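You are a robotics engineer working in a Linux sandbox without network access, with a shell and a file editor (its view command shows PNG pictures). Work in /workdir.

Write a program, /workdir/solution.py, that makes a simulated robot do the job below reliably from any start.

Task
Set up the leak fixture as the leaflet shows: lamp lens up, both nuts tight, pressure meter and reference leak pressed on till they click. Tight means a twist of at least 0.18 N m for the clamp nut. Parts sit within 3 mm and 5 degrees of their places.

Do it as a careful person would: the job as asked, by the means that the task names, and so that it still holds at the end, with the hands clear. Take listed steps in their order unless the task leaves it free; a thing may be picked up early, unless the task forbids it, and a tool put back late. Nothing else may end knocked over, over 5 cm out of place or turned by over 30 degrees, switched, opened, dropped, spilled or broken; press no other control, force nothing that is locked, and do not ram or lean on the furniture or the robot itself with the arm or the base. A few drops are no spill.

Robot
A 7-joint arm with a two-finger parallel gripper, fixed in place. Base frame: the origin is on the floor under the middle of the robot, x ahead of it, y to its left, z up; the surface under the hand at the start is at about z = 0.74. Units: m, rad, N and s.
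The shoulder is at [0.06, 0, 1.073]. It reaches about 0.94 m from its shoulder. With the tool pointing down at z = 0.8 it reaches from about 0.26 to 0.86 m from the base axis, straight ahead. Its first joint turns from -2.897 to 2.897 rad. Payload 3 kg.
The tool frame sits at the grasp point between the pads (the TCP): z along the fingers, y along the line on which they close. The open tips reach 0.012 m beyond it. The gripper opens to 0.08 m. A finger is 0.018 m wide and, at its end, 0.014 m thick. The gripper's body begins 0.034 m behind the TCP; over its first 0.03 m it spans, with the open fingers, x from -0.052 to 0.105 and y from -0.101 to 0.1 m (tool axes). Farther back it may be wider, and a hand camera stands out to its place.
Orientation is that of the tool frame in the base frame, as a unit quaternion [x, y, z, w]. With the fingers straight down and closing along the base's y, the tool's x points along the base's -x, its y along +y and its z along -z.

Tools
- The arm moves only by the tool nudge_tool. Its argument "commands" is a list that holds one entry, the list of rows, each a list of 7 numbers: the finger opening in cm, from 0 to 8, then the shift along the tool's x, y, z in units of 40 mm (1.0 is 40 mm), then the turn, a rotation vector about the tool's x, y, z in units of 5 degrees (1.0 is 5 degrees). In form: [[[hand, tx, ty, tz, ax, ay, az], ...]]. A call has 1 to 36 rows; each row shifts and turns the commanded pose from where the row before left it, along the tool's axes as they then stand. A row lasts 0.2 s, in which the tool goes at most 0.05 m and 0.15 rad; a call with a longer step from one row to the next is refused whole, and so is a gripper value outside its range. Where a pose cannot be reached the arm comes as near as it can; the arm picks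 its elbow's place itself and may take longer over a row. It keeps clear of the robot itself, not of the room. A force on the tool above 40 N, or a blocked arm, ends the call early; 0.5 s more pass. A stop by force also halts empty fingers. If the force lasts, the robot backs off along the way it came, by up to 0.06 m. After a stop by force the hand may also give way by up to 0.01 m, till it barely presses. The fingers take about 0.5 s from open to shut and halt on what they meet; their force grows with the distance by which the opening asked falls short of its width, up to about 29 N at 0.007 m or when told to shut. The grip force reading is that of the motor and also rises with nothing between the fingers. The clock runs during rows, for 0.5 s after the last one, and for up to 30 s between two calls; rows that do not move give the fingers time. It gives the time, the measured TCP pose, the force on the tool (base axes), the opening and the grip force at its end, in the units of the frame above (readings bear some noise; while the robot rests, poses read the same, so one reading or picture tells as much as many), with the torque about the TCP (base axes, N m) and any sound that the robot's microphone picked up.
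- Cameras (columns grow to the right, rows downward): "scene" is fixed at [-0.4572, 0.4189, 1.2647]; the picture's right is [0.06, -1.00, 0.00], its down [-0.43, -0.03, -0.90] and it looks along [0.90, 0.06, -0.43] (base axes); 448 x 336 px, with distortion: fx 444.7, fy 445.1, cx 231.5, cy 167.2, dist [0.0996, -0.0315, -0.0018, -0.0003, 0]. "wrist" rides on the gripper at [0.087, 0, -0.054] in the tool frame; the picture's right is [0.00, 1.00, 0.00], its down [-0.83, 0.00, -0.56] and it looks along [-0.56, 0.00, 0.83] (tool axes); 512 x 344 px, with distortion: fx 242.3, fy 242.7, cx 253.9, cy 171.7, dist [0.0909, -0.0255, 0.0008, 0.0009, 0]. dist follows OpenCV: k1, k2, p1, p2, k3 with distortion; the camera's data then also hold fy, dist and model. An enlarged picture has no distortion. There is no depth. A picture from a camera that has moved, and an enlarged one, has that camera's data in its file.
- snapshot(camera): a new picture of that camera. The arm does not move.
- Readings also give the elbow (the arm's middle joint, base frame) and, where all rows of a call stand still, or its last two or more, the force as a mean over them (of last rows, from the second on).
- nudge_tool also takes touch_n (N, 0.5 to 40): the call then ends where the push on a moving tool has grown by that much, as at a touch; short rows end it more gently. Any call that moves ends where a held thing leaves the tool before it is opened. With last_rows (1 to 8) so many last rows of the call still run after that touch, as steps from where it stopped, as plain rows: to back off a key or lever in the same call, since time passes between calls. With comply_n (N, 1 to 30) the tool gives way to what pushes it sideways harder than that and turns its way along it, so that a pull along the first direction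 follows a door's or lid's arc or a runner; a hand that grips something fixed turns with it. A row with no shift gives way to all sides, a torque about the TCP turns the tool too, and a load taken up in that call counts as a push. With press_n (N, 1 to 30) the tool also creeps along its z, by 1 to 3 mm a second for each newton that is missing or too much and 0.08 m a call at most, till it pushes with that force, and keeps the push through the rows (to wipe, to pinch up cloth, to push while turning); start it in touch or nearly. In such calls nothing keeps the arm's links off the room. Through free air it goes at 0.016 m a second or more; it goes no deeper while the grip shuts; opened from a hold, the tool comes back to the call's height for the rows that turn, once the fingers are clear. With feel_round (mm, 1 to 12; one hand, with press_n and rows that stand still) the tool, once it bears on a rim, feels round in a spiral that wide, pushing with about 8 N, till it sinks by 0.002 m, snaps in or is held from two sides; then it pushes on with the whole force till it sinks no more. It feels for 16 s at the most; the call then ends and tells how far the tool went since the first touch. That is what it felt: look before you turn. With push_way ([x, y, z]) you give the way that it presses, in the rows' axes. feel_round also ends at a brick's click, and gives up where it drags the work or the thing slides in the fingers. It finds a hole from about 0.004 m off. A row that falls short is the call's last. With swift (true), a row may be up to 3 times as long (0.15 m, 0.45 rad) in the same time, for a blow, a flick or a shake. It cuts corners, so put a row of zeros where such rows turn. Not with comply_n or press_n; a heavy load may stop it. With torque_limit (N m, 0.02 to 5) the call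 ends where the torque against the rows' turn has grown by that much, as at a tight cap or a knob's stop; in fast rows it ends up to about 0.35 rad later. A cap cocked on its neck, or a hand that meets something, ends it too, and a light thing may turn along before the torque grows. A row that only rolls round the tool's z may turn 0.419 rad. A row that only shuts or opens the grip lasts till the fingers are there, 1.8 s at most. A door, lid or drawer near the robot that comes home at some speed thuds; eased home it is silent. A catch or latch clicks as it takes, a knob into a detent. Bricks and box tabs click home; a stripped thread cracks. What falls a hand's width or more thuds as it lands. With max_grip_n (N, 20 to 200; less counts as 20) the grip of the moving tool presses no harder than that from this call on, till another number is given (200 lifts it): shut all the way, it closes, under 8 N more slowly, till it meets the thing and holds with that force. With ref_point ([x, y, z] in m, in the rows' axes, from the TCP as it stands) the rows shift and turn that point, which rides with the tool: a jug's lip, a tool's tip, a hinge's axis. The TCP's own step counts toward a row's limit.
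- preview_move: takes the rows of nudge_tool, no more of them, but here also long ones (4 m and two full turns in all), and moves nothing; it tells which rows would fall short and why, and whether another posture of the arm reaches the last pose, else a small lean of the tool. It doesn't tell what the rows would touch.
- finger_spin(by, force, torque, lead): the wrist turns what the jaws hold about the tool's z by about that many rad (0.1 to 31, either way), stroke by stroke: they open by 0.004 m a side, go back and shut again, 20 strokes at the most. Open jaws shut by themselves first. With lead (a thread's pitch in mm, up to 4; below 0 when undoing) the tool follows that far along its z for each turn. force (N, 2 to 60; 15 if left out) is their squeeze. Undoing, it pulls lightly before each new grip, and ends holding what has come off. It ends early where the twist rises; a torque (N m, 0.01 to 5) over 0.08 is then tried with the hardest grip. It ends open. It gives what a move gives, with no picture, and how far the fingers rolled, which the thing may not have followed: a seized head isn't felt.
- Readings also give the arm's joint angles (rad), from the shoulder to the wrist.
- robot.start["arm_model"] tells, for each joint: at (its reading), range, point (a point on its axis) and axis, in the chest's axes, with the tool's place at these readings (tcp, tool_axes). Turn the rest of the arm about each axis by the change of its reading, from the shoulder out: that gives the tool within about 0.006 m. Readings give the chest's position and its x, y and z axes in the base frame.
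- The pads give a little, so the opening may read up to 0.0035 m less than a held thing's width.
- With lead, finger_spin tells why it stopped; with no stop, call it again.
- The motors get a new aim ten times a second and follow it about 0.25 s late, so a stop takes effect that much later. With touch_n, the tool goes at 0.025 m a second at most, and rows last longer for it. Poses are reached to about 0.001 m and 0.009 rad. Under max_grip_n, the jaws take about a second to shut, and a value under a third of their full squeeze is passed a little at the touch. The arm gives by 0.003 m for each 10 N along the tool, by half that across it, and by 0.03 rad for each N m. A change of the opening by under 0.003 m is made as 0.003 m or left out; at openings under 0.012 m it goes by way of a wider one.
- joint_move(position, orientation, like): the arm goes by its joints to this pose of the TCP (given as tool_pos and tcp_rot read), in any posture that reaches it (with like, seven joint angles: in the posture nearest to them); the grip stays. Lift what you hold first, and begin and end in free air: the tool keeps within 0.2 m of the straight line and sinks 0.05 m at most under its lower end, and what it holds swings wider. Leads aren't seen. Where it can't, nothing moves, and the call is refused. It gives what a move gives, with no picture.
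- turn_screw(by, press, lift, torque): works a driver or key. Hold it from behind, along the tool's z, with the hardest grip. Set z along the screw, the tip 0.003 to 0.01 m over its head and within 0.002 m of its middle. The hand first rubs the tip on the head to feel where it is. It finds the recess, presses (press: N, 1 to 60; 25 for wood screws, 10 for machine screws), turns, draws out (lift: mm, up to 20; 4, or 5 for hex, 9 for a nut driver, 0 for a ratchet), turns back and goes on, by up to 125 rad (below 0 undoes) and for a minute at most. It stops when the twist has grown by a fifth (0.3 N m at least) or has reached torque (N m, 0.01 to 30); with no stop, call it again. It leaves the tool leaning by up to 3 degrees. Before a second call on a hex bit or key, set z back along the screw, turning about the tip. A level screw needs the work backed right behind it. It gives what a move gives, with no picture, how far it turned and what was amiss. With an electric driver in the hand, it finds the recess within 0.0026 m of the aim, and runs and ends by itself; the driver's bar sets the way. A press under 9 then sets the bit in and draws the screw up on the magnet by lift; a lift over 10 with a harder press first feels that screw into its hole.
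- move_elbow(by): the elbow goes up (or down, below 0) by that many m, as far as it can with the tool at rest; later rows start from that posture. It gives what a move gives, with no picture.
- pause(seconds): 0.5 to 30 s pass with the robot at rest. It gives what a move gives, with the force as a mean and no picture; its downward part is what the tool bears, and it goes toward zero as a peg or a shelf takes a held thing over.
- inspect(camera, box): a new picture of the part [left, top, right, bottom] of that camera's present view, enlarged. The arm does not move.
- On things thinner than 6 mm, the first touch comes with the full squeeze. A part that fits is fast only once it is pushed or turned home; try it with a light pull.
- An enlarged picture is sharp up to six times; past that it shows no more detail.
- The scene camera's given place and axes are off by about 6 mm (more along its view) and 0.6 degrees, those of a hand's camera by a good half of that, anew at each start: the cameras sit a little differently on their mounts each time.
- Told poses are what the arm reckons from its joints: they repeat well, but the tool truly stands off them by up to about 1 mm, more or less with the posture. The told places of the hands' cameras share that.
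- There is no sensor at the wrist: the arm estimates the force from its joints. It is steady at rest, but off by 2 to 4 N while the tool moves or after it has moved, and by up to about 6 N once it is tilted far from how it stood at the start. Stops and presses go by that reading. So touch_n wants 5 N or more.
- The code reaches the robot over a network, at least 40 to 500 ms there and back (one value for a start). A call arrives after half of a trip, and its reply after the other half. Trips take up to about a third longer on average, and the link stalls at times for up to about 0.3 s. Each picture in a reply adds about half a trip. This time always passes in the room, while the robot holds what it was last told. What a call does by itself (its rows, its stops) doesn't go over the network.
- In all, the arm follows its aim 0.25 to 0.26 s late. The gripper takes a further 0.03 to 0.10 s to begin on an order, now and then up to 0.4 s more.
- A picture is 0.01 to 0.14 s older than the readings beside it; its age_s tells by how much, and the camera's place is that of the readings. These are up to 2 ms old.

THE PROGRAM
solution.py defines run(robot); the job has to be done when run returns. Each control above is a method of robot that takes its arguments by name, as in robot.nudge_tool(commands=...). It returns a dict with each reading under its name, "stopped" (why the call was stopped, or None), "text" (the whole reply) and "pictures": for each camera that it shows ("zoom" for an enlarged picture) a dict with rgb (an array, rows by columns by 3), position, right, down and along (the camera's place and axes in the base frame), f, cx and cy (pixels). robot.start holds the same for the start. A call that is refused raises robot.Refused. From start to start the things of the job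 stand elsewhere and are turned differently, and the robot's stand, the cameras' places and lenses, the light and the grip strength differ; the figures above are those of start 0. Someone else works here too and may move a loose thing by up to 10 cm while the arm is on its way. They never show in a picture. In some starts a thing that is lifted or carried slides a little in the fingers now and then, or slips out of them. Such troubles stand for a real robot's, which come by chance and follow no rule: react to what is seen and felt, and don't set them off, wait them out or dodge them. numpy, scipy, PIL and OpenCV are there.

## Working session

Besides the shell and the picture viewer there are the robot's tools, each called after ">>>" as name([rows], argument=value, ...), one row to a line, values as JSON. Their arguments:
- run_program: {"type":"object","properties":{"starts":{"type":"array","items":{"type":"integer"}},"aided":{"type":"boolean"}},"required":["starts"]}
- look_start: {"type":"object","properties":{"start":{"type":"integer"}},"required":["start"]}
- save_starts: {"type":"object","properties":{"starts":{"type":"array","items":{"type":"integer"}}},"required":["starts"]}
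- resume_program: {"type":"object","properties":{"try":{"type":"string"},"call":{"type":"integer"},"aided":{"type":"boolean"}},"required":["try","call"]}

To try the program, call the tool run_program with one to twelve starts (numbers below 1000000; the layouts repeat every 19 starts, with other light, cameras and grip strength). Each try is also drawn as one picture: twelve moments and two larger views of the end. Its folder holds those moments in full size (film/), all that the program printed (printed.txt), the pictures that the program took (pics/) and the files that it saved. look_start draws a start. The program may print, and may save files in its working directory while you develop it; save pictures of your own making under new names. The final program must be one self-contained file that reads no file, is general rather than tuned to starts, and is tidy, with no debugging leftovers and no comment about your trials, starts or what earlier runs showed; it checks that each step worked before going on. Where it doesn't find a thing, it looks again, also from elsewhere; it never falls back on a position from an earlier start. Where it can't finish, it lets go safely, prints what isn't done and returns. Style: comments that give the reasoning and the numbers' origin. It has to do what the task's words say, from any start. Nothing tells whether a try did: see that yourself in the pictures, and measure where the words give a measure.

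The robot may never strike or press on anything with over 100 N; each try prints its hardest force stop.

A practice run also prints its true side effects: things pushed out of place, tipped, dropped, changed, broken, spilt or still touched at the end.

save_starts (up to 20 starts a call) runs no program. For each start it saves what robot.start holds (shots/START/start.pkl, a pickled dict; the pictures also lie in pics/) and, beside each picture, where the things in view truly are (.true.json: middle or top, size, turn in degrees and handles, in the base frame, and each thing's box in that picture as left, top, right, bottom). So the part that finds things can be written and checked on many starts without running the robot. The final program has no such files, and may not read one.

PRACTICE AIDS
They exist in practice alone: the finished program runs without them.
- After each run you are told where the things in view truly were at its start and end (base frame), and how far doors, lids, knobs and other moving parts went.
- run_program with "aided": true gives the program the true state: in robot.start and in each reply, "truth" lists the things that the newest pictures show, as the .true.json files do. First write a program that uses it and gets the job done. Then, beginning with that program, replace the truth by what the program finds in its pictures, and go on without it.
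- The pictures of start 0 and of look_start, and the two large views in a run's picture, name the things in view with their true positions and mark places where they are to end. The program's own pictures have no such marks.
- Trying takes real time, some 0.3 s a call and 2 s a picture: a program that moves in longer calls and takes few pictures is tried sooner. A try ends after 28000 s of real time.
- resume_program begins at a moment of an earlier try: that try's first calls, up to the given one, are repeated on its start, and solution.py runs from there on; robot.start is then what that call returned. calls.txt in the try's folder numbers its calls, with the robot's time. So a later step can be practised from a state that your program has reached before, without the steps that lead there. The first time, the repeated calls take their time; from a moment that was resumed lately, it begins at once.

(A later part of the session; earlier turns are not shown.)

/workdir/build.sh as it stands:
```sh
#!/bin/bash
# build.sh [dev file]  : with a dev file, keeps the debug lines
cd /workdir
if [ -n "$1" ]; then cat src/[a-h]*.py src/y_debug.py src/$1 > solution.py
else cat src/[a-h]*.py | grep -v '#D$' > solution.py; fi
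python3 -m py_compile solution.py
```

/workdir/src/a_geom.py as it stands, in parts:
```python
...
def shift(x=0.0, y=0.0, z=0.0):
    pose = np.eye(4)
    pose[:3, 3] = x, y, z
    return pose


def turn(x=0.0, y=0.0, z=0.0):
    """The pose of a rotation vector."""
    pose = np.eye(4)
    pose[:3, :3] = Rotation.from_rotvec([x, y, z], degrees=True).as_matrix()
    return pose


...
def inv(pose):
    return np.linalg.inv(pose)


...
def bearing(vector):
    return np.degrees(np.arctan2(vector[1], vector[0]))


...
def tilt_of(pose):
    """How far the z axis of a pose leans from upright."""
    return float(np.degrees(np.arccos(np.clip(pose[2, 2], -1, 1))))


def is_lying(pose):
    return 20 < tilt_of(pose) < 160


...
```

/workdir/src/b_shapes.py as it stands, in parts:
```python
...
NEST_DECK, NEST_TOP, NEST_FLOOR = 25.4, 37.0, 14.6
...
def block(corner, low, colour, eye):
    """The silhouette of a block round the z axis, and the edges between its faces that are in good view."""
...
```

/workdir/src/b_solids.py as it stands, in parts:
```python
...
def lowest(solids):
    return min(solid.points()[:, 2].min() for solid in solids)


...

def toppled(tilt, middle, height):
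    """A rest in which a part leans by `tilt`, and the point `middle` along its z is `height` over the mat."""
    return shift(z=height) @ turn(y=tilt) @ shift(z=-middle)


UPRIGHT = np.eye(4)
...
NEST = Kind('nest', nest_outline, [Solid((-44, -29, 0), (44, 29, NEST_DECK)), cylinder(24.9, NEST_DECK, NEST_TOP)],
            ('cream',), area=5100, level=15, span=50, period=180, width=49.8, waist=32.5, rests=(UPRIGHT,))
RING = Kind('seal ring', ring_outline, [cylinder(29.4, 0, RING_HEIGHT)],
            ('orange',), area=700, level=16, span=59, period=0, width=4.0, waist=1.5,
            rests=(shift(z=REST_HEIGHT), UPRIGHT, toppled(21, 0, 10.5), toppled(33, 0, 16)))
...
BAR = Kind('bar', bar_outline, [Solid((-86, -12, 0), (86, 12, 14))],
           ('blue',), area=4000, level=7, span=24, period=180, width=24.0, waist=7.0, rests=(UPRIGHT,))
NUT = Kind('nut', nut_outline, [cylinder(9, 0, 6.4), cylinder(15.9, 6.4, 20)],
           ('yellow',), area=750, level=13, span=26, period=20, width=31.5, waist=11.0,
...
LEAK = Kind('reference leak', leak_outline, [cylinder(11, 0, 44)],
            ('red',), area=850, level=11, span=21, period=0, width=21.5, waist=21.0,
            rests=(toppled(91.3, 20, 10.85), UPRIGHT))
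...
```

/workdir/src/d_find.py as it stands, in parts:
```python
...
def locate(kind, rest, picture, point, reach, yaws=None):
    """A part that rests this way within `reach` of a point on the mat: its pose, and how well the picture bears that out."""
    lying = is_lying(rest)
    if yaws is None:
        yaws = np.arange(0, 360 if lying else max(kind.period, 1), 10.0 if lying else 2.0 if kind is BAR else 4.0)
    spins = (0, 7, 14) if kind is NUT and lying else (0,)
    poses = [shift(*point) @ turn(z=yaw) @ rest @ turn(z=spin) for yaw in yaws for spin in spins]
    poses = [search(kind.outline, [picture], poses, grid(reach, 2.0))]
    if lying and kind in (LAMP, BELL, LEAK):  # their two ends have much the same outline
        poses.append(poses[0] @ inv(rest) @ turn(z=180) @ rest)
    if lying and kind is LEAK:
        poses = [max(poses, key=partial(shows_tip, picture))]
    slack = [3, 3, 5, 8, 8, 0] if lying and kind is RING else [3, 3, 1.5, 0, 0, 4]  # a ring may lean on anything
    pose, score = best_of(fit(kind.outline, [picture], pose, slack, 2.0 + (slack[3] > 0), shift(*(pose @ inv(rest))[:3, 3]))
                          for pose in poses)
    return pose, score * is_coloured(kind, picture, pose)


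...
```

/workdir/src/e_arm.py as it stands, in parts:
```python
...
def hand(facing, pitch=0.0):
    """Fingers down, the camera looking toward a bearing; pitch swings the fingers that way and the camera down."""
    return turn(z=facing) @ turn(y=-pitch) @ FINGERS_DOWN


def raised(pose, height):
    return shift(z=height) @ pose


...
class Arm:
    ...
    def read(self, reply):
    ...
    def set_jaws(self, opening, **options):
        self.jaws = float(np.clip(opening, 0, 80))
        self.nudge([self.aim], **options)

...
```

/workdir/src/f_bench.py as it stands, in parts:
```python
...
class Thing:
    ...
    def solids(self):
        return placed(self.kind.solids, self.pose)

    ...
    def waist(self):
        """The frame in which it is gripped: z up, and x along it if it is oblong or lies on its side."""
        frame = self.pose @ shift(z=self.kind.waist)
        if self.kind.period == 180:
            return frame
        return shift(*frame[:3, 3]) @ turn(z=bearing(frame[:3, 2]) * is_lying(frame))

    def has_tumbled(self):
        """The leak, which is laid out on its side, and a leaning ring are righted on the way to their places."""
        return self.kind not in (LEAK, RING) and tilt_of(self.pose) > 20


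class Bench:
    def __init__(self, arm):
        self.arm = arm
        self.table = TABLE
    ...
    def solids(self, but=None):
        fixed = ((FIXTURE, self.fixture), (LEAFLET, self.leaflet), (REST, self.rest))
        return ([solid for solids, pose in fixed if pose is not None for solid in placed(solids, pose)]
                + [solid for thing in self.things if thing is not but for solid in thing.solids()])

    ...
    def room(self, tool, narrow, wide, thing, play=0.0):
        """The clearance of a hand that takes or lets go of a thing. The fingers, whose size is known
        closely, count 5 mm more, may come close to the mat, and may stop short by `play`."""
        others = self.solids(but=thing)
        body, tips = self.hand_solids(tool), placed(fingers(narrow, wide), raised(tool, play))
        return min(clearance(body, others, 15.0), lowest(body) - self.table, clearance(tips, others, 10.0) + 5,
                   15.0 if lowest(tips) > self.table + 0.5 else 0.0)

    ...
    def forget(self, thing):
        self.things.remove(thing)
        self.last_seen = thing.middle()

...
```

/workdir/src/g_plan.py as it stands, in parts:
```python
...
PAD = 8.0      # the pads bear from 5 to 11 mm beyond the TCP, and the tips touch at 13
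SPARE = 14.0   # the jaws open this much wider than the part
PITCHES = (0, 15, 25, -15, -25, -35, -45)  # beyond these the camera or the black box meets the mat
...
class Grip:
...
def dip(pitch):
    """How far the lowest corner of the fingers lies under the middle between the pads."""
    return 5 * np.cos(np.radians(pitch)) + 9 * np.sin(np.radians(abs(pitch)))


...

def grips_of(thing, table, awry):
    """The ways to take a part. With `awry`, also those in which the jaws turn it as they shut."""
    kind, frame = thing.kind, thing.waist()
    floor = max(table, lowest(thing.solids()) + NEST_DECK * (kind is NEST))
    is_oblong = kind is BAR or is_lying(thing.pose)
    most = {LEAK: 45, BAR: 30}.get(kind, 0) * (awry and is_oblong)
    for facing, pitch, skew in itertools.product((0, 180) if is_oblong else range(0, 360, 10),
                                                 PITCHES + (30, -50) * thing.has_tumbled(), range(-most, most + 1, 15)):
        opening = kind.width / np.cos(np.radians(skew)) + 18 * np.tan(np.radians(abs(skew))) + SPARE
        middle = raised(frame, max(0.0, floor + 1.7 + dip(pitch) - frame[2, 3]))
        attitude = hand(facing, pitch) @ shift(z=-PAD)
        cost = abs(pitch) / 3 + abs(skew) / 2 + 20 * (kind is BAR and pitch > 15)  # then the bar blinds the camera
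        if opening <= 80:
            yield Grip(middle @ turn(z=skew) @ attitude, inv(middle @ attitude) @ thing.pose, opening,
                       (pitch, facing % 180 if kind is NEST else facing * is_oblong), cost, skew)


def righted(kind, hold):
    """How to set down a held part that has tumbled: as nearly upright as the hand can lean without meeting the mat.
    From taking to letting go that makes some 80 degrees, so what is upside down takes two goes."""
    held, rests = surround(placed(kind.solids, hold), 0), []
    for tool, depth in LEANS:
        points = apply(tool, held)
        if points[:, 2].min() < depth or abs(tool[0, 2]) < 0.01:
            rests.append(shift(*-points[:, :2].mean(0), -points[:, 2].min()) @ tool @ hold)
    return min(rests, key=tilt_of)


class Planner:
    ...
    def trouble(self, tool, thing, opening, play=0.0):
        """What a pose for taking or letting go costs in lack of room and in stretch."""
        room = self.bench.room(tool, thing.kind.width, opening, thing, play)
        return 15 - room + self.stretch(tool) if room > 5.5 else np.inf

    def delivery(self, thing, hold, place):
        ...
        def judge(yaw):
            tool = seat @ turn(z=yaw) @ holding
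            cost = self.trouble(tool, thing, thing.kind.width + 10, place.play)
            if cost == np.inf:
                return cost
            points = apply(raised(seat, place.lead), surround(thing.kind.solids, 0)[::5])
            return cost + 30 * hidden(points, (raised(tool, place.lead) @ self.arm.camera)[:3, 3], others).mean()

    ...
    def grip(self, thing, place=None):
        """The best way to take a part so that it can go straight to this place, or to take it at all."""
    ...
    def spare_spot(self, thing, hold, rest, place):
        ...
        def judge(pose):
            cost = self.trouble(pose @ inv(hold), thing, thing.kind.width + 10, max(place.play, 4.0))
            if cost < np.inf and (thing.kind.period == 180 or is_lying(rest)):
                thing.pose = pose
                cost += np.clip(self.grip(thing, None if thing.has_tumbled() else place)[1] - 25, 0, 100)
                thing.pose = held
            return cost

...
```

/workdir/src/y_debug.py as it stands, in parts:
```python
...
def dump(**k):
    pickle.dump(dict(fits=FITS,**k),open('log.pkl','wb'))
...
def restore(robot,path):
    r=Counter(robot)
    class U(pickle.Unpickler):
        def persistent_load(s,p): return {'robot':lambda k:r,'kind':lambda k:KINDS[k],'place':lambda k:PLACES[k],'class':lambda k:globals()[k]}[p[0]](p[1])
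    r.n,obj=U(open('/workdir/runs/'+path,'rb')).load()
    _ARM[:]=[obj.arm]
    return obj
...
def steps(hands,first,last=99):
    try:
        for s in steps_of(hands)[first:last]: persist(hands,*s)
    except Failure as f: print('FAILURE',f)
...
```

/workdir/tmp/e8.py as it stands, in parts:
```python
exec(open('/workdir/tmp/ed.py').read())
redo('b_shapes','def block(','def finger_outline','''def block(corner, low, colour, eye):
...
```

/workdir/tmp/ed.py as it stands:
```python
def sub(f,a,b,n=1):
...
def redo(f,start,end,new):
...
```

```bash
cd /workdir; cat src/h_job.py; cat src/y_debug.py src/z_drop3.py src/z_t.py src/z_full.py
```

```text
# ---------------------------------------------------------------------------
# Taking parts and putting them in place.
# ---------------------------------------------------------------------------

HOVER = 60.0  # from this far above its grip, the camera sees a part whole, clear of the fingers
CLICKING = (METER, LEAK)
TIGHT = 0.3   # N m: well over the 0.18 asked for, and under the 0.45 at which the fingers slip


class Hands:
    def __init__(self, bench):
        self.bench, self.arm, self.planner = bench, bench.arm, Planner(bench)
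        self.thing = self.hold = None  # what is in the fingers, and its pose in the tool frame
        self.rest = None               # how that lay on the mat
        self.visited = None            # the last place to which a part was carried

    def install(self, place):
        """Fit the part that belongs in a place. False if it only had to be laid ready for that."""
        return self.has_settled(place) or self.fetch(place) and self.put_in(place)

    def is_holding(self):
        return self.thing is not None and self.arm.opening > self.thing.kind.width / 2

    def recover(self, place):
        """Get the hand empty and into the clear."""
        if self.is_holding():
            return self.lay_aside(place)
        if self.thing is not None:
            self.thing.pose = self.arm.pose @ self.hold
            self.bench.forget(self.thing)
            self.thing = self.hold = None
        self.arm.move(raised(self.arm.pose, 50), 12.0)

    def withdraw(self):
        """End with an empty hand, well above the work. What is still held is lowered till it rests."""
        arm, bench = self.arm, self.bench
        if self.is_holding():
            arm.move(raised(arm.pose, bench.table - arm.pose[2, 3]), 4.0, touch_n=6)
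            self.let_go()
        arm.move(raised(arm.pose, 50), 12.0)
        arm.jaws = 80.0
        bench.travel(bench.station(arm.outward(arm.pose[:3, 3]), 420))

    # -- taking

    def fetch(self, place):
        """Take a part for a place. Where it lies badly for that, lay it elsewhere instead and return False."""
        things = self.bench.loose(place.kind)
        for goal in (place, None):
            grip, cost, thing = min(((*self.planner.grip(thing, goal), thing) for thing in things), key=lambda plan: plan[1])
            if grip is not None:
                dbg('plan', thing.kind.name, goal is not None, grip.family, grip.skew, round(cost), 'r', round(self.arm.radius(thing.middle())))  #D
                self.take(thing, grip)
                if goal is None:
                    self.lay_aside(place)
                return goal is not None
        self.draw_near(things[0])
        return False

    def draw_near(self, thing):
        """No grip reaches the part: press the shut fingertips on its top and draw it over the mat."""
        arm, bench = self.arm, self.bench
        tool, way = self.planner.draw(thing)
        arm.jaws, planned = 0.0, thing.pose
        bench.travel(raised(tool, HOVER))
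        bench.note(arm.look())
        if not bench.gauge(thing) or gap(thing.pose, planned) > 10:
            raise Trouble('it is not where it was')
        arm.move(raised(thing.pose @ inv(planned) @ tool, 6), 12.0)
        arm.press(8, 6)
        snap('drag0')  #D
        arm.nudge([shift(*part * way) @ arm.aim for part in np.linspace(0, 1, 21)[1:]], press_n=8,
                  push_way=(-UP @ arm.aim[:3, :3]).tolist())
        snap('drag1')  #D
        dbg('drawn', way.round(), arm.force, tail())  #D
        arm.aim = arm.pose
        arm.move(raised(arm.pose, HOVER), 12.0)
        thing.pose = shift(*way) @ thing.pose
        bench.gauge(thing)

    def take(self, thing, grip):
        arm, bench, kind = self.arm, self.bench, thing.kind
        planned, before, arm.jaws = thing.waist(), thing.pose, grip.opening
        self.planner.tried.append(grip.tool)
        bench.travel(raised(grip.tool, HOVER))
        bench.note(arm.look())
        if not bench.gauge(thing):
            raise Trouble('it is not where it was')
        change = thing.waist() @ inv(planned)
        tool = change @ grip.tool
        error = six_of(inv(grip.tool) @ tool)
        if (np.linalg.norm(error[:3]) > 15 or np.linalg.norm(error[3:]) > 12
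                or tilt_of(inv(change @ before) @ thing.pose) > 6
                or bench.room(tool, kind.width, grip.opening, thing, 6.0 * (kind is RING)) < 4):
            raise Trouble('it has to be taken another way')
        closed = change @ grip.tool @ grip.hold  # where it will be once the jaws have shut
        if kind is RING:
            self.straddle(tool, grip.drag, closed)
        else:
            self.descend(tool, thing)
        self.thing, self.rest, thing.rest = thing, thing.rest, None
        self.hold = inv(arm.pose) @ (closed if grip.skew or kind is RING else thing.pose)
        arm.clicked = False
        arm.set_jaws(0, max_grip_n=20 if kind is RING else 200)
        dbg('closed', round(arm.opening, 1), arm.reply['grip_force'], arm.force)  #D
        if abs(arm.opening + 0.7 - kind.width) > min(3.0, kind.width / 2):  # the pads give a little
            thing.rest, self.thing = self.rest, None
            arm.set_jaws(grip.opening)
            raise Trouble('the fingers did not shut on it')
        arm.move(raised(arm.aim, 12), 6.0)
        if not self.gauge_hold():
            raise Trouble('it sits badly in the fingers')

    def descend(self, tool, thing):
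        """Come down round a part, and centre on it by a last look."""
        arm = self.arm
        arm.move(raised(tool, 26), 16.0)
        if not arm.move(tool, 4.0, touch_n=8) and arm.pose[2, 3] > tool[2, 3] + 2.5:
            raise Trouble('the fingers met something')
        picture = arm.look(surround(thing.solids(), 8))
        outline = unhidden(thing.kind.outline, thing.pose, self.bench.solids(but=thing))
        pose, score = fit(outline, [picture], thing.pose, [2, 2, 0.5, 0, 0, 2])
        log('close', (pose - thing.pose)[:3, 3].round(2), six_of(inv(tool) @ arm.pose).round(2), round(score, 2))  #D
        if score > SURE:
            error = (tool - arm.pose + pose - thing.pose)[:3, 3]
            thing.pose = pose
            if abs(error @ tool[:3, 0]) > 1.5 or abs(error[2]) > 1.2:
                arm.move(shift(*error) @ arm.aim)
        elif score < SURE / 2 and thing.rest is not None:  # on the fixture, a nut may hide it
            raise Trouble('it is not between the fingers')

    def straddle(self, tool, drag, ring):
        """Get a finger on each side of the ring's wall, draw that aside, and go deeper if there is room."""
        arm = self.arm
        start, normal = shift(*-drag) @ tool, ring[:3, 2]
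        above = max(0.0, 1.5 - lowest(placed(fingers(13, 13), inv(ring) @ tool)))  # the tips pass over the rest
        arm.move(shift(*(above + 8) * normal) @ start, 12.0)
        arm.line_up(shift(*(above + 8) * normal) @ start, [1.5, 1.5, 1.0], 2)
        arm.move(shift(*-8 * normal) @ arm.aim, 2.0, touch_n=6)
        if np.any(drag):  # a little too far and back: a finger that rubs down the wall tips the ring
            arm.move(shift(*drag + 2 * unit(drag)) @ arm.aim, 4.0)
            arm.move(shift(*-2 * unit(drag)) @ arm.aim, 2.0)
        arm.move(shift(*-above * normal) @ arm.aim, 1.5, touch_n=6)

    def gauge_hold(self):
        """Measure how the part sits in the fingers, where it may have slid and swung. False if that isn't clear."""
        arm, kind = self.arm, self.thing.kind
        picture = arm.look(surround(placed(kind.solids, arm.pose @ self.hold), 10))
        self.thing.pose = guess = arm.pose @ self.hold
        pads = arm.pose @ shift(z=PAD)
        outline, best = unhidden(kind.outline, guess, self.bench.solids(but=self.thing)), SURE
        for swings, reach in (((0,), 1.5), (range(-20, 21, 4), 9.0), (range(-20, 21, 5), 17.0)):
            spins = range(-10, 10, 2) if kind is NUT else (0,)
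            poses = [pads @ turn(y=swing) @ inv(pads) @ guess @ turn(z=spin) for swing in swings for spin in spins]
            pose = search(outline, [picture], poses, grid(reach, reach / 9, pads[:3, 0], pads[:3, 2]), reach / 12)
            about = shift(*pose[:3, 3]) @ turn(*six_of(pads)[3:]) if kind is RING else pads
            pose, score = fit(outline, [picture], pose, [2, 2, 2, 2, 3, 2], 3.0, about)
            log('hold', (inv(arm.pose) @ pose)[:3, 3].round(2), six_of(inv(pads) @ pose @ inv(guess) @ pads).round(2), round(score, 2), round(arm.opening, 1))  #D
            if score > best:
                best, self.thing.pose, self.hold = score, pose, inv(arm.pose) @ pose
            if best > CERTAIN:
                break
        dbg('hold', round(best, 2), six_of(inv(pads) @ self.thing.pose @ inv(guess) @ pads).round(1)) if best < CERTAIN or np.abs(six_of(inv(pads) @ self.thing.pose @ inv(guess) @ pads)).max() > 2.5 else 0  #D
        return best > SURE

    # -- putting

    def carry(self, pose):
        self.bench.travel(pose @ inv(self.hold), placed(self.thing.kind.solids, self.hold), self.thing, 24.0)
        return self.gauge_hold()

    def let_go(self):
        arm, thing = self.arm, self.thing
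        arm.unload()
        thing.pose = arm.pose @ self.hold
        self.thing = self.hold = None
        arm.set_jaws(thing.kind.width + 10)
        arm.move(raised(arm.aim, 45), 12.0)

    def lay_aside(self, place):
        """Set the held part down on the mat."""
        arm, bench, thing = self.arm, self.bench, self.thing
        rest = UPRIGHT if self.rest is None or thing.kind is RING else self.rest
        tumbled = thing.kind is not LEAK and tilt_of(rest) > 20
        if tumbled:
            rest = righted(thing.kind, self.hold)
        dbg('aside', round(tilt_of(rest)))  #D
        pose = self.planner.spare_spot(thing, self.hold, rest, place)
        self.carry(raised(pose, FLOOR))
        bench.note(arm.look())
        if clearance(placed(thing.kind.solids, pose), bench.solids(but=thing), 20.0) < 20:
            raise Trouble('something has come in the way')
        arm.move(raised(pose, 9) @ inv(self.hold), 12.0)
        arm.move(raised(pose, -4) @ inv(self.hold), 2.0, touch_n=6)
        self.let_go()
        thing.pose, thing.rest = pose, rest
        if tumbled:  # it falls the rest of the way, and has to be looked at afresh
            bench.forget(thing)
        else:
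            bench.gauge(thing)

    def put_in(self, place):
        """Carry the held part over its place, measure both again there, fit it, and see that it sits right."""
        bench, thing, self.visited = self.bench, self.thing, place
        for _ in range(3):
            yaw = self.planner.delivery(thing, self.hold, place)[0]
            if yaw is None or not self.carry(raised(bench.seat(place) @ turn(z=yaw), place.lead + 14)):
                raise Trouble('it sits badly in the fingers')
            bench.gauge_fixture()
            home = bench.seat(place) @ turn(z=yaw)
            if self.hook(place, home) if thing.kind is RING else self.insert(place, home):
                break
        else:
            raise Trouble('it does not go home')
        self.let_go()
        if not self.check(thing, place, yaw):
            raise Trouble('it does not sit right')
        return True

    def has_settled(self, place):
        """A part that went missing at its place, or sat askew there, may yet have slid home."""
        arm, bench, kind = self.arm, self.bench, place.kind
        astray = [thing for thing in bench.things if thing.kind is kind and thing.rest is None and not thing.place]
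        if place is not self.visited or kind in CLICKING or not (astray or kind in bench.missing()):
            return False
        seat = bench.seat(place)
        if not astray:
            astray.append(Thing(kind, seat, None))
            bench.things += astray
        arm.jaws = 60.0
        bench.travel(raised(seat, kind.waist + 65) @ hand(90))
        return self.check(astray[0], place, 0.0)

    def line_up(self, pose, tolerance, tries):
        tool = pose @ inv(self.hold)
        self.arm.move(tool, 6.0)
        self.arm.line_up(tool, [tolerance, tolerance, 2.0], tries)

    def insert(self, place, home):
        """Press the part home along its guides, whose tapers lead it in from 1.5 to 2.5 mm off. True if it got there."""
        arm, clicks = self.arm, place.kind in CLICKING
        self.line_up(raised(home, place.lead + 2), 0.7, 4)
        log('free', arm.force)  #D
        arm.press(9 if place.kind in (NUT, LAMP) else 12, place.lead + 2)
        self.gauge_hold()
        entered = self.thing.pose[2, 3] < home[2, 3] + (place.lead / 2 if clicks else place.play + 3.5)
        dbg('in', self.report(home), arm.force)  #D
        for newtons in (24, 30) if clicks and entered else ():  # the couplings click at 15 to 20 N
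            if not arm.clicked:
                arm.press(newtons, 0)
                dbg('pressed', arm.force, arm.clicked)  #D
        return entered and (arm.clicked or not clicks)

    def hook(self, place, home):
        """The inner finger can't pass the collar's rim. So dip the ring's far side over the collar, come down till
        that finger touches the rim, draw the far side snug, and let the ring fall the rest of the way."""
        arm, tilted = self.arm, home @ hooked(self.hold)
        self.line_up(raised(tilted, place.lead + 6.5), 0.7, 5)
        arm.move(raised(arm.aim, -9), 1.5, touch_n=6)
        outward = heading(bearing(apply(arm.pose, [0, 0, PAD]) - home[:3, 3]))
        arm.move(shift(*2.7 * outward + 0.5 * UP) @ arm.pose, 1.0)
        self.gauge_hold()  #D
        dbg('hook', round(tilt_of(tilted), 1), self.report(home))  #D
        return True

    def check(self, thing, place, yaw):
        """Measure a part that has been let go. It counts as fitted if it sits well within what the task allows."""
        home = self.bench.fixture @ place.seat @ turn(z=yaw)
        picture = self.arm.look(surround(placed(thing.kind.solids, home), 15))
        guesses = [home, thing.pose]
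        if thing.kind is RING:  # it may hang with one side on the collar's rim
            hanging = [home @ turn(z=way) @ shift(x=-26, z=place.lead) @ turn(y=tilt) @ shift(x=27)
                       for way in range(0, 360, 20) for tilt in (0, 5, 10, 15)]
            guesses.append(search(ring_outline, [picture], hanging, grid(4, 1.0)))
        thing.pose, score = self.bench.refit(thing, picture, guesses)
        dbg('PLACED', thing.kind.name, self.report(home, thing), round(score, 2))  #D
        error = six_of(inv(home) @ thing.pose)[:3] / [1, 1, 2 if thing.kind is NUT else 1]  # a nut sinks till its thread bites
        if thing.kind in CLICKING and (score < SURE or np.linalg.norm(error) < 5):
            thing.pose, thing.place = home, place  # its click has told that more surely than a picture can
        elif score < SURE:
            self.bench.forget(thing)
        elif np.linalg.norm(error) < 2.4 and tilt_of(inv(home) @ thing.pose) < 4:
            thing.place = place
        return thing.place is place

    def report(self, home, thing=None):  #D
        pose = (thing or self.thing).pose  #D
        facing = turn(z=self.arm.split(self.arm.pose)[6])  #D
        return np.r_[(pose - home)[:3, 3] @ facing[:3, :3], six_of(inv(facing) @ pose @ inv(home) @ facing)[3:]].round(1)  #D

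    # -- screwing

    def tighten(self, place):
        """Run a nut down with the fingers and tighten it. True if it then bears on the bar."""
        arm, bench = self.arm, self.bench
        nut = next(thing for thing in bench.things if thing.place is place)
        stud = np.r_[place.seat[:2, 3], BAR_SEAT + 15.2]

        def grip():
            return shift(*apply(bench.fixture, stud)[:2], nut.pose[2, 3] + 19.5) @ hand(arm.outward(nut.middle()))

        arm.jaws = 42.0
        bench.travel(raised(grip(), 32))
        bench.gauge_fixture()
        for _ in range(6):  # the thread takes six turns, a call about three
            arm.move(grip(), 5.0 if arm.pose[2, 3] > grip()[2, 3] + 10 else 16.0)
            arm.line_up(grip(), [0.7, 0.7, 1.5], 3)
            rolled, tight = arm.spin(TIGHT)
            nut.pose = raised(nut.pose, -rolled / (2 * np.pi) * PITCH)
            pose, score = bench.refit(nut, arm.look(surround(nut.solids(), 8)), [nut.pose])
            nut.pose = pose if score > SURE else nut.pose
            height = nut.pose[2, 3] - apply(bench.fixture, stud)[2]
            dbg('spun', rolled, tight, round(height, 1), round(score, 2), tail())  #D
            if tight:
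                break
        arm.move(raised(arm.aim, 40), 12.0)
        return tight and height < 1.5


import pickle, time
_ARM=[]
def dbg(*a):
    with open('dbg.txt','a') as f: print('%6.1f'%(_ARM[0].reply['clock'] if _ARM else 0),*a,file=f)
    log(*a)
def log(*a):
    with open('log.txt','a') as f: print('%6.1f'%(_ARM[0].reply['clock'] if _ARM else 0),*a,file=f)
np.set_printoptions(suppress=True,linewidth=200)
_init=Arm.__init__
def _init2(self,robot):
    _init(self,robot);_ARM[:]=[self]
Arm.__init__=_init2
_fit=fit;FITS=[]
def fit(outline,pictures,pose,*a,**k):
    r=_fit(outline,pictures,pose,*a,**k)
    if outline is not leaflet_outline:
        p=pictures[0]
        FITS.append(dict(p=dict(p.__dict__,rgb=p.rgb.astype(np.uint8)),outline=outline.__name__ if outline.__name__!='seen' else [c.cell_contents.__name__ for c in outline.__closure__ if callable(c.cell_contents)][0],start=pose,pose=r[0],score=r[1],clock=_ARM[0].reply['clock'],args=a))
    return r
def dump(**k):
    pickle.dump(dict(fits=FITS,**k),open('log.pkl','wb'))
def snap(name,box=((-45,-60,-10),(45,60,45))):
    arm=_ARM[0];p=arm.look(apply(arm.pose,box_corners(box)) if box else None)
    FITS.append(dict(p=dict(p.__dict__,rgb=p.rgb.astype(np.uint8)),outline=None,name=name,pose=None,score=0,clock=arm.reply['clock']))
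def scene(name,size=90):
    arm=_ARM[0];d=arm.scene;c=apply(inv(camera_pose(d)),arm.pose[:3,3]);u=c[:2]/c[2]*d['f']+[d['cx'],d['cy']]
    u=np.clip(u,[size/2,size*3/8],[448-size/2,336-size*3/8]);h=np.array([size/2,size*3/8])
    p=Picture(arm.robot.inspect(camera='scene',box=np.r_[u-h,u+h].round().astype(int).tolist())['pictures']['zoom'])
    FITS.append(dict(p=dict(p.__dict__,rgb=p.rgb.astype(np.uint8)),outline=None,name=name,pose=None,score=0,clock=arm.reply['clock']))
def tail(reply=None):
    t=(reply or _ARM[0].reply)['text'].split('chest axes')[-1].split('\n',1)
    return ' | '.join(l for l in t[1].split('\n') if not l.startswith('stops so far')) if len(t)>1 else ''
class Counter:
    def __init__(s,robot,n=0): s._r=robot;s.n=n;s.start=robot.start;s.Refused=robot.Refused
    def __getattr__(s,name):
        f=getattr(s._r,name)
        def call(**k):
            s.n+=1
            r=f(**k)
            if name!='inspect': log('#%d'%s.n,name,{a:b for a,b in k.items() if a!='commands'},len(k['commands'][0]) if 'commands' in k else '','->',r.get('clock'),r.get('opening'),r.get('grip_force'),r.get('force'),r.get('torque'),'Q',*np.round(r.get('joint angles',[0]*7),2),'EQ',tail(r))
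            return r
        return call
class _P(pickle.Pickler):
    def persistent_id(s,o):
        if isinstance(o,Counter): return ('robot',0)
        if isinstance(o,Kind): return ('kind',KINDS.index(o))
        if isinstance(o,Place): return ('place',PLACES.index(o))
        if isinstance(o,type) and globals().get(o.__name__) is o and o.__module__==__name__: return ('class',o.__name__)
def checkpoint(name,obj):
    n=_ARM[0].robot.n
    with open(f'cp_{name}.pkl','wb') as f: _P(f).dump((n,obj))
    log('CHECKPOINT',name,n)
def restore(robot,path):
    r=Counter(robot)
    class U(pickle.Unpickler):
        def persistent_load(s,p): return {'robot':lambda k:r,'kind':lambda k:KINDS[k],'place':lambda k:PLACES[k],'class':lambda k:globals()[k]}[p[0]](p[1])
    r.n,obj=U(open('/workdir/runs/'+path,'rb')).load()
    _ARM[:]=[obj.arm]
    return obj
_persist=persist
SPIN=True
def persist(hands,name,place,action):
    names=[s[0] for s in steps_of(hands)]
    if 'tighten' in name and not SPIN: return
    checkpoint(str(names.index(name)),hands)
    _persist(hands,name,place,action)
def steps(hands,first,last=99):
    try:
        for s in steps_of(hands)[first:last]: persist(hands,*s)
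    except Failure as f: print('FAILURE',f)
_run=run


SPIN=False
def run(robot):
    r=Counter(robot);hands=Hands(Bench(Arm(r)));bench,arm,P=hands.bench,hands.arm,hands.planner
    seed=int(abs(robot.start['pictures']['wrist']['f'])*1000);rng=np.random.default_rng(seed)
    chosen=set(rng.choice([1,2,3,5,7,8],3,replace=False).tolist())
    real=Hands.put_in
    def put_in(self,place):
        k=PLACES.index(place)
        if k not in chosen: return real(self,place)
        chosen.discard(k);self.visited=place
        yaw=P.delivery(self.thing,self.hold,place)[0]
        goal=raised(bench.seat(place)@turn(z=yaw),place.lead+14)
        back=unit((self.thing.pose-goal)[:3,3]*[1,1,0])*rng.uniform(10,90)
        goal=shift(*back)@goal
        while bench.room(goal@inv(self.hold),self.thing.kind.width,self.thing.kind.width+12,self.thing)<12 or clearance(placed(self.thing.kind.solids,goal),bench.solids(but=self.thing),12)<12: goal=raised(goal,10)
        self.carry(goal);dbg('DROP',place.name,apply(inv(bench.fixture),goal[:3,3]).round())
        arm.set_jaws(self.thing.kind.width+12);robot.pause(seconds=2);r.n+=1
        arm.move(raised(arm.aim,100),16.)
        p=arm.look();FITS.append(dict(p=dict(p.__dict__,rgb=p.rgb.astype(np.uint8)),outline=None,name='drop',pose=None,score=0,clock=arm.reply['clock']))
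        self.hold=inv(arm.pose)@goal
        arm.opening=0;raise Trouble('dropped for practice')
    Hands.put_in=put_in
    try:
        for s in steps_of(hands):
            try: persist(hands,*s)
            except Failure as f:
                print('FAILURE',s[0],f);dbg('FAILURE',s[0],f)
                bench.travel(bench.station(arm.outward(bench.fixture[:3,3]),arm.radius(bench.fixture[:3,3])-90,300))
                p=arm.look();FITS.append(dict(p=dict(p.__dict__,rgb=p.rgb.astype(np.uint8)),outline=None,name='fail',pose=None,score=0,clock=arm.reply['clock']))
                if s[1].kind not in (NUT,METER,LEAK): break
    finally: dump()


def run(robot):
    hands=restore(robot,'056_start9/cp_2.pkl');arm,bench=hands.arm,hands.bench
    arm.read(robot.start);arm.aim=arm.pose;arm.jaws=14.
    try:
        ring=[t for t in bench.things if t.kind is RING][0];ring.rest=None;ring.pose=bench.seat(PLACES[1])
        print(hands.check(ring,PLACES[1],0.))
        steps(hands,2,3)
    finally: dump()


def run(robot):
    try: _run(Counter(robot))
    finally: dump()
```

```bash
cd /workdir; cat tmp/ed.py; cat > tmp/e9.py <<'EOF'
exec(open('tmp/ed.py').read())
sub('src/b_solids.py','''def toppled(tilt, middle, height):
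    """A rest in which a part leans by `tilt`, and the point `middle` along its z is `height` over the mat."""
    return shift(z=height) @ turn(y=tilt) @ shift(z=-middle)
''','''def toppled(tilt, middle, height, spin=0.0):
    """A rest in which a part leans by `tilt`, and the point `middle` along its z is `height` over the mat."""
    return shift(z=height) @ turn(y=tilt) @ shift(z=-middle) @ turn(z=spin)
''')
sub('src/b_solids.py','''width=49.8, waist=32.5, rests=(UPRIGHT,))''','''width=49.8, waist=32.5,
            rests=(UPRIGHT, toppled(90, 12.7, 44), toppled(90, 12.7, 29, 90), toppled(180, 18.5, 18.5)))''')
sub('src/b_solids.py','''width=24.0, waist=7.0, rests=(UPRIGHT,))''','''width=24.0, waist=7.0,
           rests=(UPRIGHT, toppled(90, 7, 12, 90)))''')
sub('src/d_find.py','''        yaws = np.arange(0, 360 if lying else max(kind.period, 1), 10.0 if lying else 2.0 if kind is BAR else 4.0)
''','''        spacing = {BAR: 2.0, NEST: 4.0}.get(kind, 10.0 if lying else 4.0)  # the ends of a long part swing farther
        yaws = np.arange(0, 360 if lying and kind is not BAR else max(kind.period, 1), spacing)
''')
sub('src/f_bench.py','''        frame = self.pose @ shift(z=self.kind.waist)
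        if self.kind.period == 180:
            return frame
        return shift(*frame[:3, 3]) @ turn(z=bearing(frame[:3, 2]) * is_lying(frame))
''','''        frame = self.pose @ shift(z=self.kind.waist)
        if self.kind.period != 180:
            return shift(*frame[:3, 3]) @ turn(z=bearing(frame[:3, 2]) * is_lying(frame))
        return shift(*self.middle()) @ turn(z=bearing(frame[:3, 1]) - 90) if self.has_tumbled() else frame

    def width(self):
        """Between the pads. A nest that has tumbled is held by the long sides of its block."""
        return 2 * self.kind.solids[0].half[1] if self.kind is NEST and self.has_tumbled() else self.kind.width
''')
sub('src/f_bench.py','''        return self.kind not in (LEAK, RING) and tilt_of(self.pose) > 20
''','''        return self.kind not in (LEAK, RING) and tilt_of(self.pose) > 20

    def is_on_edge(self):
        """The nest or the bar on a long side: the hand is too wide to lean the way that would right them."""
        return self.kind.period == 180 and abs(self.pose[2, 1]) > 0.7
''')
redo('src/g_plan.py','def grips_of(thing, table, awry):','def righted(kind, hold):','''def grips_of(thing, table, awry):
    """The ways to take a part. With `awry`, also those in which the jaws turn it as they shut."""
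    kind, frame, tumbled = thing.kind, thing.waist(), thing.has_tumbled()
    floor = max(table, lowest(thing.solids()) + NEST_DECK * (kind is NEST and not tumbled))
    is_oblong = kind is BAR or is_lying(thing.pose) or kind is NEST and tumbled
    most = {LEAK: 45, BAR: 30}.get(kind, 0) * (awry and is_oblong)
    for facing, pitch, skew in itertools.product((0, 180) if is_oblong else range(0, 360, 10),
                                                 PITCHES + (30, -50) * tumbled, range(-most, most + 1, 15)):
        opening = thing.width() / np.cos(np.radians(skew)) + 18 * np.tan(np.radians(abs(skew))) + SPARE
        middle = raised(frame, max(0.0, floor + 1.7 + dip(pitch) - frame[2, 3]))
        attitude = hand(facing, pitch) @ shift(z=-PAD)
        if kind is NEST and tumbled:  # nearer to one end, or that would meet the gripper's body
            middle = shift(*-15 * np.sign((frame @ attitude)[:3, 2] @ thing.pose[:3, 0]) * thing.pose[:3, 0]) @ middle
        cost = abs(pitch) / 3 + abs(skew) / 2 + 20 * (kind is BAR and pitch > 15)  # then the bar blinds the camera
        if opening <= 80 and not thing.is_on_edge():
            yield Grip(middle @ turn(z=skew) @ attitude, inv(middle @ attitude) @ thing.pose, opening,
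                       (pitch, facing if is_oblong else facing % 180 * (kind is NEST)), cost, skew)


''')
sub('src/g_plan.py','room = self.bench.room(tool, thing.kind.width, opening, thing, play)','room = self.bench.room(tool, thing.width(), opening, thing, play)')
sub('src/g_plan.py','cost = self.trouble(tool, thing, thing.kind.width + 10, place.play)','cost = self.trouble(tool, thing, thing.width() + 10, place.play)')
sub('src/g_plan.py','cost = self.trouble(pose @ inv(hold), thing, thing.kind.width + 10, max(place.play, 4.0))','cost = self.trouble(pose @ inv(hold), thing, thing.width() + 10, max(place.play, 4.0))')
sub('src/h_job.py','bench.room(tool, kind.width, grip.opening','bench.room(tool, thing.width(), grip.opening')
sub('src/h_job.py','if abs(arm.opening + 0.7 - kind.width) > min(3.0, kind.width / 2):','if abs(arm.opening + 0.7 - thing.width()) > min(3.0, kind.width / 2):')
sub('src/h_job.py','arm.set_jaws(thing.kind.width + 10)','arm.set_jaws(max(thing.kind.width, arm.opening) + 10)')
EOF
python3 tmp/e9.py; ./build.sh z_full.py; cat runs/061_start91/dbg.txt | head -40; grep -n "CHECKPOINT" runs/061_start91/log.txt; sed -n 28,45p runs/061_start91/calls.txt | cut -c1-150
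```

```text
def sub(f,a,b,n=1):
    f='/workdir/src/'+f.removesuffix('.py')+'.py';s=open(f).read(); assert s.count(a)>=1,(f,a); assert n!=1 or s.count(a)==1,(f,a,s.count(a)); open(f,'w').write(s.replace(a,b))
def redo(f,start,end,new):
    f='/workdir/src/'+f.removesuffix('.py')+'.py';s=open(f).read();assert s.count(start)==1,(start,s.count(start));i=s.index(start);j=s.index(end,i+len(start)) if end else len(s);open(f,'w').write(s[:i]+new+s[j:])
   3.5 fixture [-0.3   0.68 -1.31  0.    0.    0.02] 0.84
  20.1 elbow [ 0.749  0.326  0.52   1.573 -0.147  1.499  0.105]
  25.6 plan nest True (0, 40) 0 1 r 764
  32.3 gauge nest [ 1.5  0.2 -0.1  0.   0.   0. ] 0.98
  37.9 closed 49.4 26.9 [0.1 1.3 1.6]
  41.9 TROUBLE it slipped out of the fingers
  45.5 PLACED nest [-0.8 -0.5 -2.   0.1 -0.  -0.6] 0.0
  59.6 elbow [ 0.761  0.319  0.503  1.578 -0.14   1.494  0.096]
  91.8 elbow [ 0.888  0.072  0.616  1.883 -0.042  1.407  0.028]
1:   0.0 CHECKPOINT 0 0
22:  25.6 CHECKPOINT 1 23
28 36.3 s nudge_tool
29 36.3 s inspect
30 37.9 s nudge_tool
31 39.1 s nudge_tool
32 39.2 s inspect
33 41.9 s nudge_tool
34 43.7 s nudge_tool
35 45.5 s nudge_tool
36 45.6 s inspect
37 47.8 s nudge_tool
38 47.9 s inspect
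39 48.0 s inspect
40 48.5 s inspect
41 51.0 s nudge_tool
42 51.1 s inspect
43 51.2 s inspect
44 51.7 s inspect
45 55.9 s nudge_toolTraceback (most recent call last):
  File "/workdir/tmp/e9.py", line 2, in <module>
    sub('src/b_solids.py','''def toppled(tilt, middle, height):
    ~~~^^^^^^^^^^^^^^^^^^^^^^^^^^^^^^^^^^^^^^^^^^^^^^^^^^^^^^^^
        """A rest in which a part leans by `tilt`, and the point `middle` along its z is `height` over the mat."""
        ^^^^^^^^^^^^^^^^^^^^^^^^^^^^^^^^^^^^^^^^^^^^^^^^^^^^^^^^^^^^^^^^^^^^^^^^^^^^^^^^^^^^^^^^^^^^^^^^^^^^^^^^^^
    ...<3 lines>...
        return shift(z=height) @ turn(y=tilt) @ shift(z=-middle) @ turn(z=spin)
        ^^^^^^^^^^^^^^^^^^^^^^^^^^^^^^^^^^^^^^^^^^^^^^^^^^^^^^^^^^^^^^^^^^^^^^^
    ''')
    ^^^^
  File "<string>", line 2, in sub
FileNotFoundError: [Errno 2] No such file or directory: '/workdir/src/src/b_solids.py'
```

```bash
cd /workdir; sed -i "s#'src/\([a-z]_\)#'\1#" tmp/e9.py; python3 tmp/e9.py; cat > src/z_t.py <<'EOF'


def run(robot):
    hands=restore(robot,'061_start91/cp_1.pkl');arm,bench=hands.arm,hands.bench
    arm.read(robot.start);arm.aim=arm.pose;arm.jaws=60.
    try:
        nest=[t for t in bench.things if t.kind is NEST][0];bench.forget(nest)
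        steps(hands,1,2)
    finally: dump()
EOF
./build.sh z_t.py
```

```text
(no output)
```

>>> resume_program(try="061_start91", call=34)

```text
start 91: the program ran to its end; ended at 179 s after 93 calls; force stops 0; side effects: none; picture: runs/062_start91/film.png
truly, at the start (base frame, m): nylon nest middle [0.53, 0.605, 0.758], turned 0.0 degrees; seal ring middle [0.362, 0.757, 0.755], turned 98.0 degrees; deck lamp middle [0.759, 0.364, 0.757], turned -156.0 degrees; test bell middle [0.424, 0.669, 0.755], turned 158.0 degrees; clamp bar middle [0.753, 0.143, 0.747], turned 60.0 degrees; pressure meter middle [0.736, 0.272, 0.759], turned 158.0 degrees; reference leak middle [0.855, 0.256, 0.751], turned 72.0 degrees; clamp nut middle [0.718, 0.454, 0.75], turned -169.0 degrees; clamp nut middle [0.481, 0.347, 0.75], turned -3.0 degrees
truly, at the end (base frame, m): nylon nest middle [0.576, 0.435, 0.778], turned 135.0 degrees; seal ring middle [0.362, 0.757, 0.755], turned 98.0 degrees; deck lamp middle [0.759, 0.364, 0.757], turned -156.0 degrees; test bell middle [0.424, 0.669, 0.755], turned 158.0 degrees; clamp bar middle [0.753, 0.143, 0.747], turned 60.0 degrees; pressure meter middle [0.736, 0.272, 0.759], turned 158.0 degrees; reference leak middle [0.855, 0.256, 0.751], turned 72.0 degrees; clamp nut middle [0.718, 0.454, 0.75], turned -169.0 degrees; clamp nut middle [0.481, 0.347, 0.75], turned -3.0 degrees; leaflet middle [0.813, 0.593, 0.873], turned -44.0 degrees; seal rest middle [0.362, 0.757, 0.746], turned 8.0 degrees
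fit the nest: it slipped out of the fingers
```

```bash
cd /workdir; cat runs/062_start91/dbg.txt; grep recognise runs/062_start91/log.txt | head
```

```text
  49.9 gauge nest [ 0.5 -0.6  0.1 -0.   0.  -0.1] 0.95
  59.5 drawn [-80.  -7.  -0.] [-0.7  1.6  7.2] 
  61.6 gauge nest [ 1.  -0.9 -0.1  0.  -0.   0.2] 0.95
  61.6 plan nest False (25, 0) 0 158 r 769
  67.1 gauge nest [-1.2 -0.6  0.1 -0.   0.  -0. ] 0.88
  73.3 closed 57.9 27.2 [-0.9  2.   2.3]
  74.5 aside 96
  76.5 elbow [ 0.569  1.131  0.419  1.161  0.07   0.885 -1.597]
  95.5 plan nest False (30, 180) 0 24 r 641
 102.0 gauge nest [-0.3  0.4 -0.3 -0.4  0.   0. ] 0.97
 108.4 closed 57.9 26.5 [-0.8  1.7  1.5]
 109.5 aside 8
 129.1 plan nest True (0, 140) 0 2 r 640
 134.1 gauge nest [-0.3 -0.5  0.2  0.   0.   0. ] 0.99
 139.6 closed 49.4 26.9 [-0.3  1.1  0.8]
 143.8 TROUBLE it slipped out of the fingers
 148.4 PLACED nest [-1.   0.2 -1.   0.1 -0.3  0.2] 0.0
 150.6 plan nest True (0, 40) 0 2 r 634
 154.0 elbow [ 1.026  0.408 -0.38   1.667  0.145  1.307 -0.093]
 156.8 gauge nest [-0.3 -0.8 -0.5  0.   0.   0. ] 0.98
 162.4 closed 49.4 26.9 [1.1 0.7 1.3]
 168.6 fixture [ 0.52  0.23  0.57 -0.01  0.14  0.03] 0.94
 174.1 in [-0.   0.6  0.2  0.2 -0.2  0.1] [-2.6  0.9 11.2]
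 178.4 PLACED nest [-0.6 -0.1  0.2 -0.1 -0.1  0.2] 0.94
  45.9 recognise [('nest', 0, 0.39), ('nest', 180, 1.0)] [585. 618. 739.]
  49.9 recognise [('nest', 180, 0.95)] [592. 628. 739.]
  61.6 recognise [('nest', 180, 0.95)] [513. 621. 739.]
  67.1 recognise [('nest', 90, 0.33), ('nest', 180, 0.88)] [514. 621. 739.]
  95.5 recognise [('nest', 90, 0.87), ('nest', 90, 0.66)] [349. 595. 739.]
 102.0 recognise [('nest', 90, 0.97)] [338. 578. 739.]
 129.1 recognise [('nest', 0, 0.99), ('nest', 90, 0.4), ('nest', 90, 0.4), ('nest', 180, 0.64)] [318. 586. 739.]
 150.6 recognise [('nest', 0, 1.0), ('nest', 90, 0.38), ('nest', 90, 0.33), ('nest', 180, 0.58)] [404. 533. 739.]
```

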